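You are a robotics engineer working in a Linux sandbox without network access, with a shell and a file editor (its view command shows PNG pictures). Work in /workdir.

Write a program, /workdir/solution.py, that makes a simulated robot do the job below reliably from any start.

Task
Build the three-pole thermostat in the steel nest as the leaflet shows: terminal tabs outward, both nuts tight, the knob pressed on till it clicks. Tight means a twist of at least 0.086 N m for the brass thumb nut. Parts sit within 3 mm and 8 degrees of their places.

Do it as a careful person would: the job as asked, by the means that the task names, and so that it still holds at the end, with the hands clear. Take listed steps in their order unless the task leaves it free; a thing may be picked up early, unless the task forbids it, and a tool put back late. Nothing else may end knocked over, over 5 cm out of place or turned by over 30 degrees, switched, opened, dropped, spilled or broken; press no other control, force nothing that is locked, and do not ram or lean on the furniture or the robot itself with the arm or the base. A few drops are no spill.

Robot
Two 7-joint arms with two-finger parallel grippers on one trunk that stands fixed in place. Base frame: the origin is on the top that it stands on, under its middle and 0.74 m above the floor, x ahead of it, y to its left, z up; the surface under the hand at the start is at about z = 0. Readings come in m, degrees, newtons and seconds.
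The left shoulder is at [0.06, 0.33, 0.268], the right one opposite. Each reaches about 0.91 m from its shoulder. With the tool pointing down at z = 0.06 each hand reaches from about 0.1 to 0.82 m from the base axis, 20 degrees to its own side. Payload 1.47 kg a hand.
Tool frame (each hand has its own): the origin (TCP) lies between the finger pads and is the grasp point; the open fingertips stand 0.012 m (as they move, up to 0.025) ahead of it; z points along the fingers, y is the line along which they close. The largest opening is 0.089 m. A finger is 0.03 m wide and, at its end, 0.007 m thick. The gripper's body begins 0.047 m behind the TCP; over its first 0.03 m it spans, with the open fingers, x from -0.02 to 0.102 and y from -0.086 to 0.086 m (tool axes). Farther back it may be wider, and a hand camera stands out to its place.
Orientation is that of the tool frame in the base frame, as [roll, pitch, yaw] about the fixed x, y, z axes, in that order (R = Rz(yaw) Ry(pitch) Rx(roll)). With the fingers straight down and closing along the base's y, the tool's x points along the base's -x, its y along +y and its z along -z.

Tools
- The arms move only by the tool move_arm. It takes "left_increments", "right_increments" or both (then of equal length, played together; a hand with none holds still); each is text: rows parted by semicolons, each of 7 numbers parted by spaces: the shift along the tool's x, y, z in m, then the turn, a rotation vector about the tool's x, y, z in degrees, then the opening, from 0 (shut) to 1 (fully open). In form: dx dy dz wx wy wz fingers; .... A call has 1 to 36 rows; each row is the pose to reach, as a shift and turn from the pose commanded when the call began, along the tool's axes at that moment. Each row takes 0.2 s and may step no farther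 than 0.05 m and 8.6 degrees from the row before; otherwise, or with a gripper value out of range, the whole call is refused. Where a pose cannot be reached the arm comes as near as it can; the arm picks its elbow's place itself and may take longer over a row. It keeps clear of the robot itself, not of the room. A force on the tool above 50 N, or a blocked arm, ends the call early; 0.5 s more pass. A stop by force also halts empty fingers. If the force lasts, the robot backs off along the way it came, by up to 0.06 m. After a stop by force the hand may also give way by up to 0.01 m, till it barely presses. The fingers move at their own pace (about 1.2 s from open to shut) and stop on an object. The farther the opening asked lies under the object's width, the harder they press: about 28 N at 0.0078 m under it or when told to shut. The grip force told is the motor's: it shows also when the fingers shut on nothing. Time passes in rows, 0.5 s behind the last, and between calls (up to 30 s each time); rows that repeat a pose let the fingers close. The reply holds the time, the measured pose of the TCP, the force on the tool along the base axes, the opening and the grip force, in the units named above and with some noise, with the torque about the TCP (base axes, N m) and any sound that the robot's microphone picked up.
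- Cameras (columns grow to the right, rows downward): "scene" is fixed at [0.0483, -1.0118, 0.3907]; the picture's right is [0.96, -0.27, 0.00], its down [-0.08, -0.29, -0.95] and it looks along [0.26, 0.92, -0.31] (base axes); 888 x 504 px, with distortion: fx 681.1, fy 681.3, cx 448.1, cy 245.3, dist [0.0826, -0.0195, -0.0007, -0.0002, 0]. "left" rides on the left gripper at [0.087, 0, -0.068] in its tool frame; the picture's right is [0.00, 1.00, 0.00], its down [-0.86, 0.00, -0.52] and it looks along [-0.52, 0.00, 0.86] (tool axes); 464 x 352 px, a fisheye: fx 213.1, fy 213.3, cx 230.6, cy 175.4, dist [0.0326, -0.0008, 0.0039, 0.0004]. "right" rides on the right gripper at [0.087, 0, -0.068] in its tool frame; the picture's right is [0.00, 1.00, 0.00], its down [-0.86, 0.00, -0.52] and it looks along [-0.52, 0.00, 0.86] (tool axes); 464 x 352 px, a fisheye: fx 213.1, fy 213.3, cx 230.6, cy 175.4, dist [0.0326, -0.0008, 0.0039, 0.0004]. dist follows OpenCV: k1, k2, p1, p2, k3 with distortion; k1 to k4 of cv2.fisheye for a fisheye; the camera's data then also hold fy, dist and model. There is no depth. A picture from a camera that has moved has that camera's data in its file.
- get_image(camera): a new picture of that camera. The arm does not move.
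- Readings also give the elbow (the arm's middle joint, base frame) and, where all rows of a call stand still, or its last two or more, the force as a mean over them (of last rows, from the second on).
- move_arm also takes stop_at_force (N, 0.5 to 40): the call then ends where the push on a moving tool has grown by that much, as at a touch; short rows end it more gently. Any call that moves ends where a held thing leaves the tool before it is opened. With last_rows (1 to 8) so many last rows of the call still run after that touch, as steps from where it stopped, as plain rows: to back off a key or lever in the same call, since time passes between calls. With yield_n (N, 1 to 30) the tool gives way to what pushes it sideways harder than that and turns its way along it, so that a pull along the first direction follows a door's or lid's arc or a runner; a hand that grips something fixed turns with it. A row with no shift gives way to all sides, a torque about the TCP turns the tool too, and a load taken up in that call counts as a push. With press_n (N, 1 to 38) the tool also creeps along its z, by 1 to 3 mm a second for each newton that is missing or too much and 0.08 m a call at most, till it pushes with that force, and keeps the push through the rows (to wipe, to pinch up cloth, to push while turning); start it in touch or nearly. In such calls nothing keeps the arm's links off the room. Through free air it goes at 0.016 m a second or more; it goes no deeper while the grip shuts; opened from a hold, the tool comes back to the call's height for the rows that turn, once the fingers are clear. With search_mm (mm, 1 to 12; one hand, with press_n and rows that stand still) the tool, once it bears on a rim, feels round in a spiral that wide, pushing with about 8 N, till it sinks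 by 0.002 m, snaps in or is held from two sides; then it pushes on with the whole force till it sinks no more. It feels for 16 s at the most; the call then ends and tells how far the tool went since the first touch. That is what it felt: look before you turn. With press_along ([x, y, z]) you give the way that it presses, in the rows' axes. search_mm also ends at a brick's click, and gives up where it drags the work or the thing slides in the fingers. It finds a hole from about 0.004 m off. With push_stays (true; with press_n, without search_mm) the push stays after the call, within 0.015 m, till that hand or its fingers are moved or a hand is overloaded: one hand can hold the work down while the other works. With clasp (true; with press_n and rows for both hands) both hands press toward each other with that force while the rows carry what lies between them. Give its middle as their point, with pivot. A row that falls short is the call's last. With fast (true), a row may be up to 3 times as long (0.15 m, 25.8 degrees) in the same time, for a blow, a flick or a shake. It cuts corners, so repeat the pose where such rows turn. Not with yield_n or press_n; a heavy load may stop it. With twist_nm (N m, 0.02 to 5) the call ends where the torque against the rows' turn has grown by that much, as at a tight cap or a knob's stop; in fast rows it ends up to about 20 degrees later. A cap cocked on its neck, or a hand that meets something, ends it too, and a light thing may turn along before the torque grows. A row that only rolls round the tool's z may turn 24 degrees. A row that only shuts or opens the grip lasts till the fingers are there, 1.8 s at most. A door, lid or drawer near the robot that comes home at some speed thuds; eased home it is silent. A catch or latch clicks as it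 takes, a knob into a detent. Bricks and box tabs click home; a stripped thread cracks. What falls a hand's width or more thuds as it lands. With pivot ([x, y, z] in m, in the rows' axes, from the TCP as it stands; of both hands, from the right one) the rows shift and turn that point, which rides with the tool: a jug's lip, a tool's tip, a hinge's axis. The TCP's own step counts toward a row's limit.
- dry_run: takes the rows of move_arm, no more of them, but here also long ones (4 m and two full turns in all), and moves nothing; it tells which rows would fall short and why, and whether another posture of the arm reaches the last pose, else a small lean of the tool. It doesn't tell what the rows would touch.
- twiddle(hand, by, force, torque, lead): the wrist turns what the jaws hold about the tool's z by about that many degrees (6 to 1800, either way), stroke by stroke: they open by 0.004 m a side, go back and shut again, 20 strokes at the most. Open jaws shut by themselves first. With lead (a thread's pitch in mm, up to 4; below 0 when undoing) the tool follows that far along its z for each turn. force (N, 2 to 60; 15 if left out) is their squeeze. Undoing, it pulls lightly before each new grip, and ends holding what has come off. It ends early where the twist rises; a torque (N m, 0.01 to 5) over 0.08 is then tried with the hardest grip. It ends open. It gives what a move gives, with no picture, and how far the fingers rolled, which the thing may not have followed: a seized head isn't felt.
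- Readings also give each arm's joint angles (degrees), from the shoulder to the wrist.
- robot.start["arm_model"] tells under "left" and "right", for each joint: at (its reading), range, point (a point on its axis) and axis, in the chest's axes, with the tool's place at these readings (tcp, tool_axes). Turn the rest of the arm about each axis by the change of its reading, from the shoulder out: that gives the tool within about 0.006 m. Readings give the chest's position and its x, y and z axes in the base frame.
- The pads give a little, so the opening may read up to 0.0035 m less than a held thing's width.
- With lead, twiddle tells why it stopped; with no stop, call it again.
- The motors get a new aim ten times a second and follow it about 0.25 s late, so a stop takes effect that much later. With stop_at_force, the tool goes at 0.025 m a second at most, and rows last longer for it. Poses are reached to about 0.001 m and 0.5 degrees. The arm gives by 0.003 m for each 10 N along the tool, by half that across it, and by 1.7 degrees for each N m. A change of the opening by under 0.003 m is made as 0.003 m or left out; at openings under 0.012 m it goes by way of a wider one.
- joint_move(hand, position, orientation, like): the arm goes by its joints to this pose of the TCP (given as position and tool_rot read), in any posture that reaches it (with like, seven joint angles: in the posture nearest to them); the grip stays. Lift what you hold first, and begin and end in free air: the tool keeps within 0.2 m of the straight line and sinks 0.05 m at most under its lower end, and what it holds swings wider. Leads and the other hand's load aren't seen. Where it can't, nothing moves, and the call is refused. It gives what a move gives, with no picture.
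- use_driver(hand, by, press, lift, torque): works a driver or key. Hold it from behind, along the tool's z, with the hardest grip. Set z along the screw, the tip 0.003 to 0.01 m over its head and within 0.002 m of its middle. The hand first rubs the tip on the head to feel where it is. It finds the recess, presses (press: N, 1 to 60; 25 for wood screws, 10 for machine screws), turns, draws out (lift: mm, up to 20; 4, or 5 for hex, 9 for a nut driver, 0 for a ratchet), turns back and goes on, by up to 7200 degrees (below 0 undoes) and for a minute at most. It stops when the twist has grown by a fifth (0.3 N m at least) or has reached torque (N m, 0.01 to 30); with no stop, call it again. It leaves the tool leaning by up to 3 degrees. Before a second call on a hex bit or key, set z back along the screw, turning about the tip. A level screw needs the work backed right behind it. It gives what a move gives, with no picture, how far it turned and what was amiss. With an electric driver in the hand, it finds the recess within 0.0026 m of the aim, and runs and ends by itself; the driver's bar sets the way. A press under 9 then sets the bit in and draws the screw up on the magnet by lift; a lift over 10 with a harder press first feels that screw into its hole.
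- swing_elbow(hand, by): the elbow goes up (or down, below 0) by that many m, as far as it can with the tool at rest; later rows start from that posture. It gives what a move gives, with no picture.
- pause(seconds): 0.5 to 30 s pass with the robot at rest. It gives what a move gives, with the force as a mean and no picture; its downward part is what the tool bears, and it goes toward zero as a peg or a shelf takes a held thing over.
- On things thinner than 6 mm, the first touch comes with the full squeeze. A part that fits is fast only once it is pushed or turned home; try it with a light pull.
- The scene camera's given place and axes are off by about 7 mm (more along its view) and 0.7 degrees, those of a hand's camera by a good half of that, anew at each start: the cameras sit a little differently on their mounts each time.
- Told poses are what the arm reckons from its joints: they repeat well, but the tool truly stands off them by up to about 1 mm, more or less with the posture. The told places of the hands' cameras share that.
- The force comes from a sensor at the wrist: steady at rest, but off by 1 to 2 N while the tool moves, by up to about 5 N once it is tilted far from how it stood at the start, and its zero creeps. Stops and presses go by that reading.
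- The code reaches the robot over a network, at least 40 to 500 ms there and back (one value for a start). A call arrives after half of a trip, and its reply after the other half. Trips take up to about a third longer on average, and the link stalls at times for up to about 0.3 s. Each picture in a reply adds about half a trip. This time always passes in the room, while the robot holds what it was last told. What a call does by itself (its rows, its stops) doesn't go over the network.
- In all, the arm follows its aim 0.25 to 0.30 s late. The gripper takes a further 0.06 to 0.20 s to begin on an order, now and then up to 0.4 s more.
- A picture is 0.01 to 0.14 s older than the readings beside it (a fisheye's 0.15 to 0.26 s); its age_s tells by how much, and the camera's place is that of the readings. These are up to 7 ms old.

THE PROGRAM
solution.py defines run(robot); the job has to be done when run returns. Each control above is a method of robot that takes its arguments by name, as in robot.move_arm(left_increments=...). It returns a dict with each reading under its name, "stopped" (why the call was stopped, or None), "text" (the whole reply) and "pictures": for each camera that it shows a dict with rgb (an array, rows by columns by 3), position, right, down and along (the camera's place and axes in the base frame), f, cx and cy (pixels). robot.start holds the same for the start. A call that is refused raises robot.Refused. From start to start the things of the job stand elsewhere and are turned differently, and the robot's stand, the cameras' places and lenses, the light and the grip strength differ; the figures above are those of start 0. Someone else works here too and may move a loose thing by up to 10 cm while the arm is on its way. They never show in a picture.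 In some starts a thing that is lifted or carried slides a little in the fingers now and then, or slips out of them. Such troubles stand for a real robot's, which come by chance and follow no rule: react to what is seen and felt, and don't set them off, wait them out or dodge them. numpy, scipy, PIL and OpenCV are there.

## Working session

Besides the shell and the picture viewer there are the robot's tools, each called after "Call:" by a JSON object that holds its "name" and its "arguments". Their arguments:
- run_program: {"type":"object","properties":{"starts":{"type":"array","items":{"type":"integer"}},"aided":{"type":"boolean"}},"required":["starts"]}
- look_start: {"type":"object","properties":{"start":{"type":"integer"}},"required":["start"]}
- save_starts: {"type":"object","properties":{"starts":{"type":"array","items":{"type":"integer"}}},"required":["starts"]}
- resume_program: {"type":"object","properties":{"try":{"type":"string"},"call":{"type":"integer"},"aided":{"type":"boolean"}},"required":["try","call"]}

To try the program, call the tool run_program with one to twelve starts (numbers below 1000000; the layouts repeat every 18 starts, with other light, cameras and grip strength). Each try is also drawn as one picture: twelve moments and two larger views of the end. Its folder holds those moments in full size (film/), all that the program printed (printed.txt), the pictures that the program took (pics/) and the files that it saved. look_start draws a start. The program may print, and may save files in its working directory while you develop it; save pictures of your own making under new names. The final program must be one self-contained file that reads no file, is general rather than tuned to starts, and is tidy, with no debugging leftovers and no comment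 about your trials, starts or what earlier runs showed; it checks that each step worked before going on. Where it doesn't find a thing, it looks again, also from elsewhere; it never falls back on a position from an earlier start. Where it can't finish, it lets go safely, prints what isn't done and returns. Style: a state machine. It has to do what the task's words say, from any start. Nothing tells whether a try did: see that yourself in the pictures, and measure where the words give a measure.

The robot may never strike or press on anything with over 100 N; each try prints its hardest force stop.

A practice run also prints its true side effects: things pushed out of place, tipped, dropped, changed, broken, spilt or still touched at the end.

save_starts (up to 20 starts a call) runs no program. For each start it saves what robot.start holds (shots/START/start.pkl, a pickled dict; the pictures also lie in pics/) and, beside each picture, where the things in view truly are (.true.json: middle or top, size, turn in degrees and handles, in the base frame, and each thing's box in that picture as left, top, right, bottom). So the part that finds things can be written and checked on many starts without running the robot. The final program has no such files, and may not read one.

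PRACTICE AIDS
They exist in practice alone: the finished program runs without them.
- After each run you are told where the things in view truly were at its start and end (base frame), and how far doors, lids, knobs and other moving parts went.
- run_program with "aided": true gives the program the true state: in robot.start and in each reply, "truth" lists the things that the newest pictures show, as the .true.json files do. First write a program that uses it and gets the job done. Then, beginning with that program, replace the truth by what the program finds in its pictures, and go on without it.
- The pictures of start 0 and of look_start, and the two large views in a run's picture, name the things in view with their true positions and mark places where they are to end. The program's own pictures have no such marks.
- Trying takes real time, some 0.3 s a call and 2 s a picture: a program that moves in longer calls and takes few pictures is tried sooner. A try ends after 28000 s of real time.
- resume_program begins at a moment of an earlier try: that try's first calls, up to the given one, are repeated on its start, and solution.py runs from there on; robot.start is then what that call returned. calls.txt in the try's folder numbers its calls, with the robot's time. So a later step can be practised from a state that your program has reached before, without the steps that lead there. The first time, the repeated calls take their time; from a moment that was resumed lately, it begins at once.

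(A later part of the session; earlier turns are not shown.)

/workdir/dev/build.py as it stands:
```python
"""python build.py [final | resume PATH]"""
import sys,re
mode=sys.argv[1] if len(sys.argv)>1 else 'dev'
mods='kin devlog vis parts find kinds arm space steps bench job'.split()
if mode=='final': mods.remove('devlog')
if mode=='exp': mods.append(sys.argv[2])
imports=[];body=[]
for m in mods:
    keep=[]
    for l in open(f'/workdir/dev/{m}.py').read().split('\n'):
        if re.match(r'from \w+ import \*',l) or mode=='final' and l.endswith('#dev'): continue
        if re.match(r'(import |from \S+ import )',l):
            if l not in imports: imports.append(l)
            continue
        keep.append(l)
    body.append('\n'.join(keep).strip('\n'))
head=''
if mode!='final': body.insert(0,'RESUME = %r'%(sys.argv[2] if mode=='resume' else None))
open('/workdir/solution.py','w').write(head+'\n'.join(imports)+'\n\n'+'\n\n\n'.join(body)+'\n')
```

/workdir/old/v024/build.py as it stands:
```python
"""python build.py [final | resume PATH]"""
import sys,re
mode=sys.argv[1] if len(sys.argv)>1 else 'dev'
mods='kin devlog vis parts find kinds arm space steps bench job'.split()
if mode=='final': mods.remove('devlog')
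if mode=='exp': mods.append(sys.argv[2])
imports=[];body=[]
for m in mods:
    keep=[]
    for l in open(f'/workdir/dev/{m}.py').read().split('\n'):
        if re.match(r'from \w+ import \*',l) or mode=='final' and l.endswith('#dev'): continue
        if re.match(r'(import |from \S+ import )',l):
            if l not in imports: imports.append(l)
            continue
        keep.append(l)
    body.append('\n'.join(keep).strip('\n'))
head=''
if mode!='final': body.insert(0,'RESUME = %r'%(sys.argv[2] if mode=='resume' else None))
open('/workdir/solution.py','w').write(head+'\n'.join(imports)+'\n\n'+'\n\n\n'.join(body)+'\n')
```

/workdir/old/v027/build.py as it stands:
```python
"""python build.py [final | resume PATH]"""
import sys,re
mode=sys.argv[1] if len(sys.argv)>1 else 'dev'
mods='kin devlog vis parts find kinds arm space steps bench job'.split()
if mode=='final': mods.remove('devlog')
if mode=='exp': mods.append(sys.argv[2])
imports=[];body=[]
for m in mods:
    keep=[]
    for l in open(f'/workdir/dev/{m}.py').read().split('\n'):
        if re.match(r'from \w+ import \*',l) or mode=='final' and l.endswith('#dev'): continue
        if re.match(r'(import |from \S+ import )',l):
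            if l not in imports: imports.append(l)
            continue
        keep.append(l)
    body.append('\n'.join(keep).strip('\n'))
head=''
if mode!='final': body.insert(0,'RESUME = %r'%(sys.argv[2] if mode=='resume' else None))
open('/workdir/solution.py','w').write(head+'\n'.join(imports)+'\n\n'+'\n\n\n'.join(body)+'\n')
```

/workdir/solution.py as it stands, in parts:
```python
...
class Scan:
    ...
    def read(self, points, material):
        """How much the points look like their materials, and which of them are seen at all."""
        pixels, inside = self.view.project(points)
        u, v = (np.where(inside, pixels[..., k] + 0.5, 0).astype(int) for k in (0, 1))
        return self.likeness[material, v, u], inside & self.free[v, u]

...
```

```bash
cd /workdir/dev; cat arm.py space.py steps.py kinds.py devlog.py
```

```text
from kinds import *
from devlog import *

FULL_OPENING = 88.9
LONGEST_STEP, FREE_STEP, CARRYING_STEP = 48.0, 35.0, 16.0
GIVE = 0.5


class Trouble(Exception):
    """Something did not go as planned."""


class Link:
    """The robot, its newest readings and what it has heard."""

    def __init__(self, robot):
        self.robot, self.latest, self.sounds = robot, robot.start, []

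    def call(self, control, **arguments):
        """Use one of the robot's controls; returns why it was stopped, or None."""
        try:
            self.latest = getattr(self.robot, control)(**arguments)
        except self.robot.Refused as refusal:
            raise Trouble(f"{control} was refused: {refusal}") from None
        self.sounds += [line for line in self.latest["text"].splitlines() if line.startswith("heard")]
        log_call(self, control, arguments)  #dev
        return self.latest["stopped"]

    def heard(self, sound):
        return any(sound in line for line in self.sounds)


def apart(a, b):
    """The distance and the angle between two poses."""
    twist = to_twist(inv(a) @ b)
    return np.linalg.norm(twist[:3]), np.linalg.norm(twist[3:])


def line(start, end, step):
    """Evenly spaced poses that lead from the start to the end."""
    distance, angle = apart(start, end)
    count, twist = int(max(distance / step, angle / 7)) + 1, to_twist(inv(start) @ end)
    return [start @ from_twist(twist * k / count) for k in range(1, count + 1)]


class Arm:
    """One arm with its gripper and camera. 'load' is the thing it holds, posed in the tool's frame."""

    def __init__(self, link, name):
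        start = link.robot.start
        self.link, self.name, self.first_picture = link, name, start["pictures"][name]
        self.chain = Chain(start["arm_model"][name], np.array(start["chest position"]) * 1000)
        u, _, vt = np.linalg.svd(np.array([self.first_picture[axis] for axis in ("right", "down", "along")]).T)
        self.mount = inv(self.pose) @ frame(np.array(self.first_picture["position"]) * 1000, rotation=u @ vt)
        self.aim, self.opening, self.load = self.pose, FULL_OPENING, None
        self.column, self.rest, self.parked = column_model(*self.chain.shoulder), self.joints, True

    def reading(self, key):
        return np.array(self.link.latest[f"{self.name}_{key}"], float)

    @property
    def pose(self):
        turn = Rotation.from_euler("xyz", self.reading("tool_rot"), degrees=True)
        return frame(self.reading("position") * 1000, rotation=turn.as_matrix())

    @property
    def joints(self):
        return self.reading("joint angles")

    @property
    def width(self):
        return float(self.reading("gripper_width")) * 1000

    @property
    def force(self):
        return self.reading("wrist_force")

    def limbs(self, joints):
        """The upper arm, the forearm and the wrist as solids."""
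        links, points = self.chain.links(joints), self.chain.points
        elbow, wrist, flange = (apply(links[j], points[j]) for j in (3, 4, 6))
        shoulder = points[0] + 170 * unit(elbow - points[0])
        return [rod("unknown", 130, shoulder, elbow + 60 * unit(elbow - shoulder)),
                rod("unknown", 140, elbow, wrist + 45 * unit(wrist - elbow)), rod("unknown", 130, wrist, flange)]

    def solids(self, joints):
        return self.column + self.limbs(joints) + placed(hand_volume(FULL_OPENING), self.chain.forward(joints))

    def follow(self, poses, **options):
        """Play the poses as rows; returns why the motion was stopped, or None."""
        for first in range(0, len(poses), 22):
            rows, before = line(self.aim, poses[first], LONGEST_STEP) + poses[first + 1:first + 22], self.aim
            numbers = [[*(to_twist(inv(before) @ T) / (1000, 1000, 1000, 1, 1, 1)), self.opening / FULL_OPENING]
                       for T in rows]
            text = ";".join(" ".join(f"{value:.5f}" for value in row) for row in numbers)
            stopped = self.link.call("move_arm", **{f"{self.name}_increments": text}, **options)
            if stopped and "row's line" not in stopped:
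                self.aim = self.pose
                return stopped
            if stopped or "press_n" in options:
                way = unit((rows[-1] - before)[:3, 3]) if stopped else before[:3, 2]
                self.aim = frame(way * (way @ (self.pose - before)[:3, 3])) @ before
                return stopped
            self.aim = rows[-1]
            if apart(before, self.aim)[0] > 3:
                self.track()
        return None

    def track(self):
        """Rows count from the commanded pose, which is not told: keep the idea of it near the readings."""
        distance, angle = apart(self.aim, self.pose)
        gain = 0.3 if distance < 2.2 and angle < 1.5 else 1.0
        self.aim = self.aim @ from_twist(gain * to_twist(inv(self.aim) @ self.pose))

    def move(self, poses):
        """Play the poses through free air and come to rest."""
        stopped = self.follow(poses + poses[-1:] * 2)
        if stopped:
            raise Trouble(stopped)

    def go(self, target):
        self.move(line(self.aim, target, CARRYING_STEP if self.load else FREE_STEP))

    def feel(self, target, force, step=1.5):
        """Move slowly to the target, or till the push has grown by the force; tells whether it touched."""
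        return self.follow(line(self.aim, target, step) + [target], stop_at_force=force) is not None

    def press(self, force):
        """Push along the fingers for a moment and ease off again; returns the pose under the push."""
        self.follow([self.aim] * 4, press_n=force)
        pushed, eased = self.pose, self.aim
        self.aim = eased @ frame(GIVE * force * Z)
        self.follow([eased] * 2)
        return pushed

    def grip(self, opening):
        self.opening = float(np.clip(opening, 0, FULL_OPENING))
        self.follow([self.aim] * 3)

    def use(self, control, **arguments):
        """Use a control that leaves the hand at a pose of its own choosing."""
        stopped = self.link.call(control, hand=self.name, **arguments)
        self.aim = self.pose
        return stopped

    def swing(self, target, posture):
        """Take up a posture at the target, if the robot knows a way there."""
        angles = Rotation.from_matrix(target[:3, :3]).as_euler("xyz", degrees=True)
        try:
            stopped = self.use("joint_move", position=(target[:3, 3] / 1000).tolist(), orientation=angles.tolist(),
                               like=posture.tolist())
        except Trouble:
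            return
        if stopped:
            raise Trouble(stopped)
        self.aim = target
        self.track()

    def view_of(self, picture):
        return View(picture, self.pose, self.mount, finger_model(self.width) + knuckle_model(self.width))

    def look(self):
        reply = self.link.robot.get_image(camera=self.name)
        view = self.view_of(reply["pictures"][self.name])
        keep(view, self, reply.get("truth"))  #dev
        return view

    def calibrate(self, background):
        """Find how the camera sits on its mount from the fingers' outline at three openings."""
        views, twist = [], np.zeros(6)
        for opening in (FULL_OPENING, 56, 24):
            self.grip(opening)
            views.append((self.look(), self.width))
        for reach in (14, 10, 7, 5, 4, 3, 2, 2):
            levers, measures = [], []
            for view, width in views:
                view.pose, view.hand = view.tool @ self.mount @ from_twist(twist), placed(knuckle_model(width), view.tool)
                edges = visible_edges(view, placed(finger_model(width), view.tool), background)
                measures.append(measure(view, edges, reach))
                levers.append(-leverage(edges, view.pose))
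            offset, weight = np.hstack(measures)
            twist += robust_step(np.vstack(levers), offset, weight, (4, 4, 4, 0.3, 0.3, 0.3), twist, 0.25 * reach)
        log("cal", self.name, twist, np.mean((abs(offset) < 1) & (weight > 0.1)), len(offset))  #dev
        if np.mean((abs(offset) < 1) & (weight > 0.1)) < 0.7:
            raise Trouble(f"the {self.name} camera does not show the fingers clearly")
        self.mount = self.mount @ from_twist(twist)
        views[-1][0].hand += placed(finger_model(self.width), self.pose)
        return views[-1][0]
from arm import *

ROLLS = np.arange(-170.0, 171.0)
ROOMY, PASSING = 12.0, np.array([7, 5, -10, -5])
LEVELS = (52, 100, 135, 200, 280)


def posture_cost(q):
    """How awkward each posture is: a swung elbow, a twisted forearm, a joint near its end."""
    beyond = np.stack([abs(q[:, 0]) - 100, q[:, 3] - 155, 55 - q[:, 3], abs(q[:, 6]) - 135])
    return 0.3 * (abs(q[:, 2]) + abs(q[:, 4])) + np.maximum(beyond, 0).sum(0)


class Space:
    """The points that one arm has to keep clear of: those of the things closely, and nowhere beneath them;
    those of the furniture, the other arm and its own column with a margin each."""

    def __init__(self, arm, things, furniture, other_arm, leeway=0.0):
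        overhang = things[things[:, 2] > 50][::2]
        self.things = np.concatenate([things] + [overhang - depth * Z for depth in (15, 30, 45)])
        self.obstacles = (self.things, 0), (furniture, 14), (other_arm, 55), (surface(arm.column, 18.0), 7)
        self.arm, self.leeway, self.known = arm, leeway, {}

    def room(self, solids):
        """The room between the solids and each sort of obstacle, beyond its margin."""
        reach = np.array([abs(s.pose[:3, :3]) @ s.half for s in solids]) + ROOMY
        middles = np.array([s.pose[:3, 3] for s in solids])
        low, high, rooms = (middles - reach).min(0), (middles + reach).max(0), []
        for points, margin in self.obstacles:
            near = points[np.all((points > low - margin) & (points < high + margin), axis=1)]
            rooms.append(gaps(solids, near, ROOMY + margin).min() - margin if len(near) else ROOMY)
        return np.array(rooms)

    def limb_room(self, joints):
        limbs = self.arm.limbs(joints)
        return np.minimum(self.room(limbs), (lowest(limbs) - 10, 99, 99, 99)) + (0, 0, 0, 18)

    def wrist_height(self, joints):
        """How high the limbs would stay if the hand came straight down to the bench from this posture."""
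        return lowest(self.arm.limbs(joints)) - min(self.arm.chain.forward(joints)[2, 3], 170) + 25

    def posture(self, tool):
        """The easiest joint angles for the tool's pose that keep the limbs clear, with their cost."""
        key = tool.round(2).tobytes()
        guard()  #dev
            self.known[key] = self.easiest(self.arm.chain.postures(tool, ROLLS))

    def easiest(self, q):
        q = q[(abs(q[:, 2]) < 100) & (abs(q[:, 4]) < 110) & (q[:, 3] > 36) & (q[:, 3] < 172) & (abs(q[:, 6]) < 160)]
        for _ in range(6):
            if not len(q):
                break
            costs = posture_cost(q)
            best = q[np.argmin(costs)]
            if self.wrist_height(best) > 28 and self.limb_room(best).min() > -self.leeway:
                return best, costs.min()
            q = q[abs(q - best).max(1) > 14]
        return None, np.inf

    def cost(self, tool, opening, rise):
        """How awkward it is to work at this pose and to come down to it from a height; infinite if impossible."""
        hand = placed(hand_volume(opening), tool)
        joints, cost = self.posture(tool)
        room = self.room(hand).min() if np.isfinite(cost) and lowest(hand[:2]) > 0 and lowest(hand[2:]) > 2 else -1
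        above = raised(tool, rise)
        if room < 0.3 or self.posture(above)[0] is None or self.room(placed(hand_volume(opening), above)).min() < 0:
            return np.inf, joints
        return cost + 2.5 * (ROOMY - room), joints

    def sweep(self, start, end):
        """Closely spaced postures on the way from one to another."""
        poses = self.arm.chain.forward(np.linspace(start, end, 9))
        distance, angle = 8 * np.max([apart(a, b) for a, b in zip(poses, poses[1:])], axis=0)
        return np.linspace(start, end, int(max(distance / CARRYING_STEP, angle / 6.5)) + 2)

    def room_at(self, joints, hand):
        """The room round the hand and the limbs in a posture, and how low the hand reaches."""
        solids = placed(hand, self.arm.chain.forward(joints))
        return np.minimum(self.room(solids), self.limb_room(joints)), lowest(solids)

    def is_free(self, postures, hand, margins=PASSING):
        """Whether the way keeps the margins and stays above the loose things; it may be as tight as its ends."""
        for room, height in (self.room_at(joints, hand) for joints in (postures[0], postures[-1])):
            margins = np.minimum(margins, room - 2 + (99 * (height < LEVELS[2] - 8), 0, 0, 0))
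        way = (self.room_at(joints, hand) for a, b in zip(postures, postures[1:]) for joints in self.sweep(a, b))
        return all(np.all(room >= margins) and height > LEVELS[0] - 10 for room, height in way)

    def stops_over(self, tool, hand):
        """Poses straight above the tool's from which it may travel, with their postures, the lowest first."""
        rises = sorted({max(0.0, level - lowest(placed(hand, tool))) for level in LEVELS})
        stops = [(raised(tool, rise), self.posture(raised(tool, rise))[0]) for rise in rises]
        if tool is self.arm.aim and rises[0] == 0:
            stops[0] = tool, self.arm.joints
        return [stop for stop in stops if stop[1] is not None]

    def route(self, goal, hand):
        """The stops of a free way from above the hand to above the goal, if need be with the hand drawn in."""
        pairs = list(product(self.stops_over(self.arm.aim, hand), self.stops_over(goal, hand)))
        pairs.sort(key=lambda pair: pair[0][0][2, 3] + pair[1][0][2, 3] + 0.5 * abs(pair[0][0][2, 3] - pair[1][0][2, 3]))
        foot = self.arm.chain.shoulder * (1, 1, 0)
        for hub in (None, (370, 300), (370, 180), (280, 360)):
            for first, last in pairs:
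                hubs = [pointing_down(foot + hub[0] * unit(T[:3, 3] * (1, 1, 0) - foot) + hub[1] * Z,
                                      yaw_of(T @ frame(rotation=rot(X, 180.0)))) for T, _ in (first, last) if hub]
                stops = [first, *((T, self.posture(T)[0]) for T in hubs), last]
                if all(q is not None for _, q in stops) and self.is_free([q for _, q in stops], hand):
                    return zip(*stops)
        raise Trouble(f"no free way for the {self.arm.name} hand")

    def travel(self, goal, opening):
        """Take the hand up, across and down to the goal, with the fingers at the opening when it is there."""
        arm = self.arm
        hand = hand_volume(arm.width) + (arm.load.solids if arm.load else hand_volume(opening))
        route, postures = self.route(goal, hand)
        log("route", arm.name, *[T[:3, 3].round() for T in route], postures[-1].round())  #dev
        arm.parked = False
        if apart(route[0], arm.aim)[0] >= 1:
            arm.go(route[0])
        arm.opening = opening
        way = np.concatenate([self.sweep(a, b)[1:] for a, b in zip(postures, postures[1:])])
        poses = [*arm.chain.forward(way)[:-1:1 if arm.load else 2], route[-1]]
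        arm.move([T for a, b in zip([arm.aim] + poses, poses) for T in line(a, b, LONGEST_STEP)])
        if apart(arm.pose, route[-1])[0] > 4 or abs(arm.joints - postures[-1]).max() > 30 or self.wrist_height(arm.joints) < 22:
            log("posture off by", (arm.joints - postures[-1]).round(), apart(arm.pose, route[-1]))  #dev
            if self.is_free([arm.joints, postures[-1]], hand, PASSING + 4):
                arm.swing(route[-1], postures[-1])
        if apart(arm.aim, goal)[0] > 1.5:
            arm.go(goal)
        distance, angle = apart(arm.pose, goal)
        if distance > 4 or angle > 3 or self.wrist_height(arm.joints) < 15:
            raise Trouble(f"the {arm.name} hand does not get there")
from space import *

Grip = namedtuple("Grip", "yaws width tip x shift", defaults=(0.0, 0.0))
Grip.__doc__ = "The fingers close along y, turned by a yaw, 'tip' above the foot; the pads stand aside by the shift."
ACROSS, ALONG, ALL_ROUND = (0, 180), (90, 270), tuple(range(0, 360, 15))

Step = namedtuple("Step", "name kind base seat entry grip release short", defaults=(0.0,))
Step.__doc__ = """One part to fit. Its seat is given in the frame of the base, the part that takes it. The last
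'entry' millimetres of its way down are guided, and the fingers may have to let go 'short' of the seat."""

SPARE_GRIPS = {
    BODY: [Grip(ALONG, 82, 4), *(Grip(ALL_ROUND, 8.5, 32, PILLAR_X * side) for side in SIDES)],
    TERMINAL: [Grip(ACROSS, 10, 10), Grip(ALONG, 10, 6)],
    BRIDGE: [Grip(ACROSS, 14, 23), Grip(ALONG, 12, 16)],
    YOKE: [Grip(ACROSS, 24, 2, shift=10 * side) for side in SIDES],
    CAPSULE: [Grip(ALL_ROUND, 32.4, 8.5)],
    BRACKET: [Grip(ALL_ROUND, 6, 16)],
    NUT: [Grip(ALL_ROUND, 16, 2.5, shift=8 * side) for side in SIDES],
    KNOB: [Grip(ALL_ROUND, 28, 13)],
}


def leaflet_steps():
    steps = [Step("switch body", BODY, NEST, frame((0, 0, NEST_TOP)), 7, Grip(ACROSS, 54, 6), 10)]
    for x, y in product((-1, 1, 0), SIDES):
        grip = Grip(ACROSS, 10, 10, shift=7 * x * y) if x else Grip(ACROSS, 10, 12.5)
        seat = frame((PITCH * x, PITCH * y, POCKET_FLOOR), 90 + 90 * y)
        steps.append(Step(f"terminal {len(steps)}", TERMINAL, BODY, seat, 7, grip, 3.5, 0 if x else 4.5))
    for number, x in enumerate((0, 1, -1), 1):
        seat = frame((PITCH * x, 0, POCKET_FLOOR))
        steps.append(Step(f"bridge {number}", BRIDGE, BODY, seat, 7, Grip(ACROSS, 14, 23, shift=5 * x), 3.5))
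    steps += [Step("yoke", YOKE, BODY, frame((0, 0, 39)), 33, Grip(ACROSS, 24, 2), 8),
              Step("capsule", CAPSULE, YOKE, frame((0, 0, 5)), 4, Grip(ACROSS, 32.4, 8.5), 6),
              Step("bracket", BRACKET, BODY, frame((0, 0, 56)), 10, Grip(ACROSS, 40, 2), 8)]
    for number, x in enumerate(SIDES, 1):
        steps.append(Step(f"nut {number}", NUT, BRACKET, frame((PILLAR_X * x, 0, 8)), 8, Grip(ALL_ROUND, 16, 2.5), 8, 4.9))
    return steps + [Step("knob", KNOB, BRACKET, frame((0, 0, 19.7)), 12, Grip(ALL_ROUND, 28, 6), 10, 1.8)]


def tool_for(grip, yaw, lean=0.0):
    """The tool's pose in the part's frame. A leaning finger takes the part with its lower corner."""
    height = grip.tip + 5.5 * abs(np.sin(np.radians(lean)))
    tip = pointing_down(grip.x * X + grip.shift * rot(Z, yaw % 180) @ X + height * Z, yaw, lean)
    return tip @ frame((11 * np.sign(lean), 0, -fingertip(grip.width)))


def jaw_faces(solid):
    """The pairs of faces by which a solid can be pinched: a frame with y across them, and the half sizes in it."""
    if solid.shape == "box":
        return [(np.roll(solid.pose[:3, :3], k, axis=1), np.roll(solid.half, k)) for k in range(3)]
    R, (radius, _, half_height) = solid.pose[:3, :3], solid.half
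    level = np.degrees(np.arctan2(R[2, 1], R[2, 0]))
    sides = [(R @ rot(Z, level + turn), np.array([2.5, radius, half_height])) for turn in (0, 45, 90, 135)]
    return sides + [(R @ rot(X, 90.0), np.array([0.7 * radius, half_height, 0.7 * radius]))]


def releases(thing, tool):
    """How the part may be put down out of this grip, as (cost, tool's rotation): upright, less tilted or as it is."""
    leans, yaw, options = range(-45, 76, 5), yaw_of(tool @ frame(rotation=rot(X, 180.0))), []
    tools = [pointing_down((0, 0, 0), yaw, lean) for lean in leans]
    poses = [turned @ inv(tool) @ thing.pose for turned in tools]
    ends = ndimage.maximum_filter1d(thing.kind.settled(poses), 3)
    for lean, turned, pose, end in list(zip(leans, tools, poses, ends))[1:-1]:
        change, fall = apart(tool, turned)[1], abs(tilt_of(pose) - end)
        if end < max(6, tilt_of(thing.pose) - 30) and fall < 40:
            options.append((1.5 * fall + (80 + end / 2) * (end > 6) + max(0, lean - 55), turned))
        elif change < 2.6 or lean == 0:
            options.append((250 + change, turned))
    return options


def pinches(thing, obstacles, floor, slack):
    """Grips on a fallen part: their cost, the tool's pose, the width and the part's rotation when it is put down."""
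    shifts = np.array(list(product(range(-20, 21), [0], range(-10, 17))), float)
    for (R, half), side, lean in product(jaw_faces(thing.solids[0]), SIDES, range(-40, 71, 10)):
        across, width = side * R[:, 1], 2 * half[1]
        if abs(across[2]) > 0.65 or not 5 < width < FULL_OPENING - slack:
            continue
        across = unit(across * (1, 1, abs(across[2]) > 0.12))
        down = unit(across[2] * across - Z)
        tip = frame(thing.solids[0].pose[:3, 3], rotation=np.stack([np.cross(across, down), across, down], 1) @ rot(Y, lean))
        tool, hand = tip @ frame((0, 0, -fingertip(width))), hand_volume(width + slack)
        face = (square_grid(0, 4, 2 / 9)[..., [0, 2, 1]] * half).reshape(-1, 3) @ R.T @ tip[:3, :3] - shifts[:, None]
        area = 4 * half[0] * half[2]
        bite = area * np.clip(np.minimum(14 - abs(face[..., 0]), -1 - face[..., 2]) / 2, 0, 1).mean(1)
        bite *= (1 - np.linalg.norm(shifts - 5 * Z, axis=1) / 200) / min(20, 0.7 * area)
        bite[lowest(placed(hand, tool)) + shifts @ tool[2, :3] < floor + 0.5] = 0
        own = surface(thing.solids[1:], 2.0)
        own = own[abs(apply(inv(tool), own)[:, 1]) > width / 2 + 0.5]
        for solids, points in ((hand_volume(width), np.concatenate([own + k * down for k in (0, 4, 8)])), (hand, obstacles)):
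            points = apply(inv(tool), points[gaps(placed(solids[:6], tool), points, 28) < 28])
            usable = np.flatnonzero(bite >= 1)
            room = gaps(solids[:6], (points - shifts[usable, None]).reshape(-1, 3), 1).reshape(len(usable), len(points))
            bite[usable[room.min(1, initial=1) < 0.8]] = 0
        for cost, turned in releases(thing, tool):
            below = apply(turned @ inv(tool), thing.cloud)[:, 2].min() + 0.5 - lowest(placed(hand, turned))
            bites = np.where(shifts @ turned[2, :3] > below, bite, 0)
            if bites.max() >= 1:
                cost += abs(lean) / 4 + 60 * abs(across[2]) + 60 / min(bites.max(), 3)
                yield cost, tool @ frame(shifts[np.argmax(bites)]), width, (turned @ inv(tool) @ thing.pose)[:3, :3]


STEPS = leaflet_steps()


def step_for(kind):
    return next(step for step in STEPS if step.kind is kind)
from find import *

NEST = Kind("nest", nest_model(), 180)
TRAYS = Kind("blue tray", tray_model("blue", 168, 134), 180), Kind("yellow tray", tray_model("yellow", 168, 114), 180)
BODY = Kind("body", body_model(), 180)
TERMINAL = Kind("terminal", terminal_model(), 360, 6, "blue", ((35, 0), (90, 90), (90, 180), (90, 270), (138, 0)))
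BRIDGE = Kind("bridge", bridge_model(), 180, 3, "yellow", ((49, 0), (90, 90), (147, 0)))
YOKE = Kind("yoke", yoke_model(), 180)
CAPSULE = Kind("capsule", capsule_model(), 360)
BRACKET = Kind("bracket", bracket_model(), 180)
NUT = Kind("nut", nut_model(), 0, 2, rests=((90, 0),))
KNOB = Kind("knob", knob_model(), 0, rests=((107, 0),))
OTHER_FACE = frame(NUT.height * Z, rotation=rot(X, 180.0))
PARTS = (BODY, TERMINAL, BRIDGE, YOKE, CAPSULE, BRACKET, NUT, KNOB)
from kin import *
import pickle, time, builtins
import cv2
np.set_printoptions(precision=2,suppress=True,linewidth=220,legacy='1.25')
DEV=dict(count=0,calls=0,time=0.0,file=None,t0=time.time(),state='',job=None,save=True)
def log(*a):
    if DEV['file'] is None: return
    print('%4d %6.1f'%(DEV['calls'],DEV['time']),*['%.2f'%x if isinstance(x,float) else x for x in a],file=DEV['file'],flush=True)
def guard():
    if DEV['file'] is not None and (time.time()-DEV['t0']>DEV.get('most',2700) or time.process_time()-DEV.get('cpu',0)>120): raise RuntimeError('practice time guard')
def log_call(link,control,args):
    guard()
    r=link.latest; DEV['calls']+=1; DEV['time']=r['time']
    DEV['cpu']=time.process_time()
    h=args.get('hand') or ('left' if 'left_increments' in args else 'right')
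    extra=[l[:150] if DEV['calls']>60 else l for l in r['text'].split('\n') if l and not l.startswith(('left_','right_','chest','time','truth','left joints','right joints','stops so far','hardest press'))]
    opt={k:v for k,v in args.items() if not k.endswith('increments') and k not in('hand','position','orientation','like')}
    if control=='move_arm' and DEV.get('q') is not None and DEV['q'][0]==h and abs(np.array(r[h+'_joint angles'])-DEV['q'][1]).max()>25: log('      q',np.round(r[h+'_joint angles']))
    DEV['q']=h,np.array(r[h+'_joint angles'])
    if extra or opt: log('      ~',control,opt,'z %.1f'%(r[h+'_position'][2]*1000),'F',r[h+'_wrist_force'],'w %.1f'%(r[h+'_gripper_width']*1000),extra)
def pack(things): return [(t.kind.name,t.pose,t.score,t.pixel,t.fallen) for t in things]
def keep(view,arm,truth):
    DEV['count']+=1; DEV['calls']+=1
    if DEV['file'] is None or not DEV['save']: return
    b=DEV['job'].bench
    d=dict(view.__dict__); d['rgb']=cv2.imencode('.png',view.rgb.astype(np.uint8))[1]; d['hand']=[tuple(s) for s in view.hand]
    d.update(truth=truth,arm=arm.name,width=arm.width,load=pack([arm.load] if arm.load else []),assembly=pack(b.assembly),loose=pack(b.loose),
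             furniture=[tuple(s) for s in b.furniture],other=[tuple(s) for s in b.other(arm).solids(b.other(arm).joints)])
    name='%03d_%s'%(DEV['count'],DEV['state']); pickle.dump(d,open(name+'.pkl','wb')); log('      picture',name,'wall %.0f cpu %.0f'%(time.time()-DEV['t0'],time.process_time()))
    odd=[(t['name'].split()[-1][:4],np.round(np.array(t['centre'])*1000).astype(int).tolist(),t['tilt']) for t in truth or [] if t.get('tilt',0)>4 and t['name'].split()[-1] not in('leaflet',)]
    if odd and odd!=DEV.get('odd'): log('true tilted',odd)
    DEV['odd']=odd or DEV.get('odd')
    for t in truth or []:
        k=t['name'].split()[-1]; old=DEV.setdefault('first',{})
        if arm.load and k==arm.load.kind.name:
            P=view.tool@arm.load.pose; c=apply(P,(arm.load.kind.cloud.max(0)+arm.load.kind.cloud.min(0))/2); d=np.array(t['centre'])*1000-c
            if np.linalg.norm(d)<15: log('true load off',d@view.tool[:3,:3],'yaw',wrap(t['yaw']-yaw_of(P),arm.load.kind.period or 1e-6),'h',1000*(t['foot_top_z'][1]-t['foot_top_z'][0]))
def show(things): return ' '.join('%s(%.0f,%.0f,%.0f|%.2f)'%(t.kind.name[:4]+'*'*int(t.fallen),*t.place[:2],yaw_of(t.pose),t.score) for t in things)
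```

```bash
cd /workdir/dev; cat fake.py | head -60; (OMP_NUM_THREADS=1 timeout 500 python fake.py 0 3 2>&1 | tail -8 | cut -c1-200) & (OMP_NUM_THREADS=1 timeout 500 python fake.py 5 16 2>&1 | tail -8 | cut -c1-200) ; wait; python build.py; python -c "import ast;ast.parse(open('/workdir/solution.py').read())"
```

```text
import sys; sys.path.insert(0,'/workdir/dev')
from tools import *
import job as J, bench as B
from job import *
class Fake:
    class Refused(Exception): pass
    def __init__(s,n):
        s.start=pickle.load(open(f'/workdir/shots/{n}/start.pkl','rb')); s.r=dict(s.start); s.r['text']=''; s.r['stopped']=None
        s.ch={h:Chain(s.start['arm_model'][h],np.array(s.start['chest position'])*1000) for h in('left','right')}; s.t=0
    def T(s,h): return frame(np.array(s.r[h+'_position'])*1000,rotation=Rotation.from_euler('xyz',s.r[h+'_tool_rot'],degrees=True).as_matrix())
    def set(s,h,T,q=None):
        s.r=dict(s.r); s.r[h+'_position']=T[:3,3]/1000; s.r[h+'_tool_rot']=Rotation.from_matrix(T[:3,:3]).as_euler('xyz',degrees=True)
        if q is not None: s.r[h+'_joint angles']=q
    def move_arm(s,**k):
        h='left' if 'left_increments' in k else 'right'; rows=np.array([r.split() for r in k[h+'_increments'].split(';')],float); T0=s.T(h); last=np.zeros(6)
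        q=np.array(s.r[h+'_joint angles']); P=frame()
        for r in rows:
            D=from_twist(r[:6]*(1000,1000,1000,1,1,1)); d,a=apart(P,D); P=D
            if d>50 or a>8.6: raise s.Refused('step %.1f %.1f'%(d,a))
            if d+a>1e-3:
                Q=s.ch[h].postures(T0@D,np.arange(-170,171.,2))
                if len(Q): q=Q[np.argmin(np.linalg.norm(Q-q,axis=1)+0.3*posture_cost(Q))]
                else: print('   unreachable row',h,(T0@D)[:3,3].round())
        s.set(h,T0@D,q); s.t+=0.2*len(rows)+0.7; s.r['time']=s.t
        s.r[h+'_gripper_width']=max(rows[-1,6]*0.0889,s.width/1000 if rows[-1,6]==0 else 0); return s.r
    def joint_move(s,hand,position,orientation,like):
        s.set(hand,s.ch[hand].forward(np.array(like)),np.array(like)); s.swings+=1; return s.r
class Test(Job):
    def orient(s):
        s.bench.lay_out(*FURN[s.n]); s.bench.loose=[Thing(KINDS[k],P) for k,P in layout(s.n)]; s.bench.seen_from[:]=100
        s.bench.take_in=lambda arm,view,e=None: e
        for a in s.arms: a.look=lambda: None
        return s.calibrate
    def calibrate(s):
        for a in sorted(s.arms,key=lambda arm: np.linalg.norm(arm.pose[:3, 3] - s.bench.nest.place)):
            s.bring(a,s.bench.over_nest(a,250),88.9); s.bring(a,s.bench.over_nest(a,50),88.9)
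        s.uncalibrated=[]; return s.choose
    def search(s): s.notes.append('NOPLAN '+s.step.name); s.todo[0]=s.step; s.seat=s.bench.fitted(s.step.base)[0].pose@s.step.seat; s.bench.loose=[t for t in s.bench.loose if t is not next((t for t in s.bench.loose if t.kind is s.step.kind),None)]; return s.check
    def grasp(s):
        s.link.robot.width=s.plan.grip.width; p=s.plan
        s.notes.append('%s%s%d%s'%(s.step.name[:2],p.arm.name[0].upper(),p.cost,'' if p.turn is not None else '*shift(%d,%d)'%tuple(p.goal[:2,3])))
        return super().grasp()
    def locate_load(s,*a,**k): pass
    def align(s): s.seat=s.plan.goal; s.arm.go(s.seat@s.plan.hold); s.arm.grip(s.plan.grip.width+s.step.release); s.arm.load=None; s.arm.go(raised(s.arm.aim,20)); return s.check
    def check(s):
        s.bench.assembly.append(Thing(s.step.kind,s.seat)); s.todo.pop(0); s.tries.clear(); return s.choose
FURN=pickle.load(open('/workdir/dev/furn.pkl','rb'))
if __name__=='__main__':
    verbose='-v' in sys.argv; DEV['save']=False
    for n in [int(a) for a in sys.argv[1:] if a!='-v']:
        t=time.time(); r=Fake(n); r.swings=0; r.width=0; j=Test(r); j.n=n; j.notes=[]; DEV['job']=j; DEV['file']=sys.stdout if verbose else None
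        j.run(j.orient); print(n,'t%.0f cpu%.0f sw%d'%(r.t,time.time()-t,r.swings),*j.notes,flush=True)
The thermostat is built.
5 t553 cpu57 sw10 swL32*shift(135,-133) swL24 teL39 teL29 teL38 teL29 teL37 teL27 brL27 brL45 brL43 yoL16 caL26 brR41*shift(455,-137) brR14 nuR7 nuR25*shift(455,-97) nuR9 knR1
The thermostat is built.
16 t468 cpu31 sw16 swL25 teL44 teL35 teL41 teL33 teL47 teL42 brL19 brL32 brL29 yoL14 caR20 brR79 nuR7 nuR9 knR2
The thermostat is built.
0 t493 cpu43 sw19 swL92*shift(130,-110) swL21 teL27 teL55 teL29 teL45 teL29 teR35 brR18 brR26 brR31 yoR86 caR23 brR17 nuR16 nuR19 knR5
The thermostat is built.
3 t534 cpu91 sw17 swR56*shift(433,-189) swR8 teR47 teR30 teR42 teR27 teR44 teR25 brR17 brR29 brR29 yoR18 caR21 brR19 nuR9 nuR85*shift(274,51) nuR12 knL44*shift(233,-68) knL3
```

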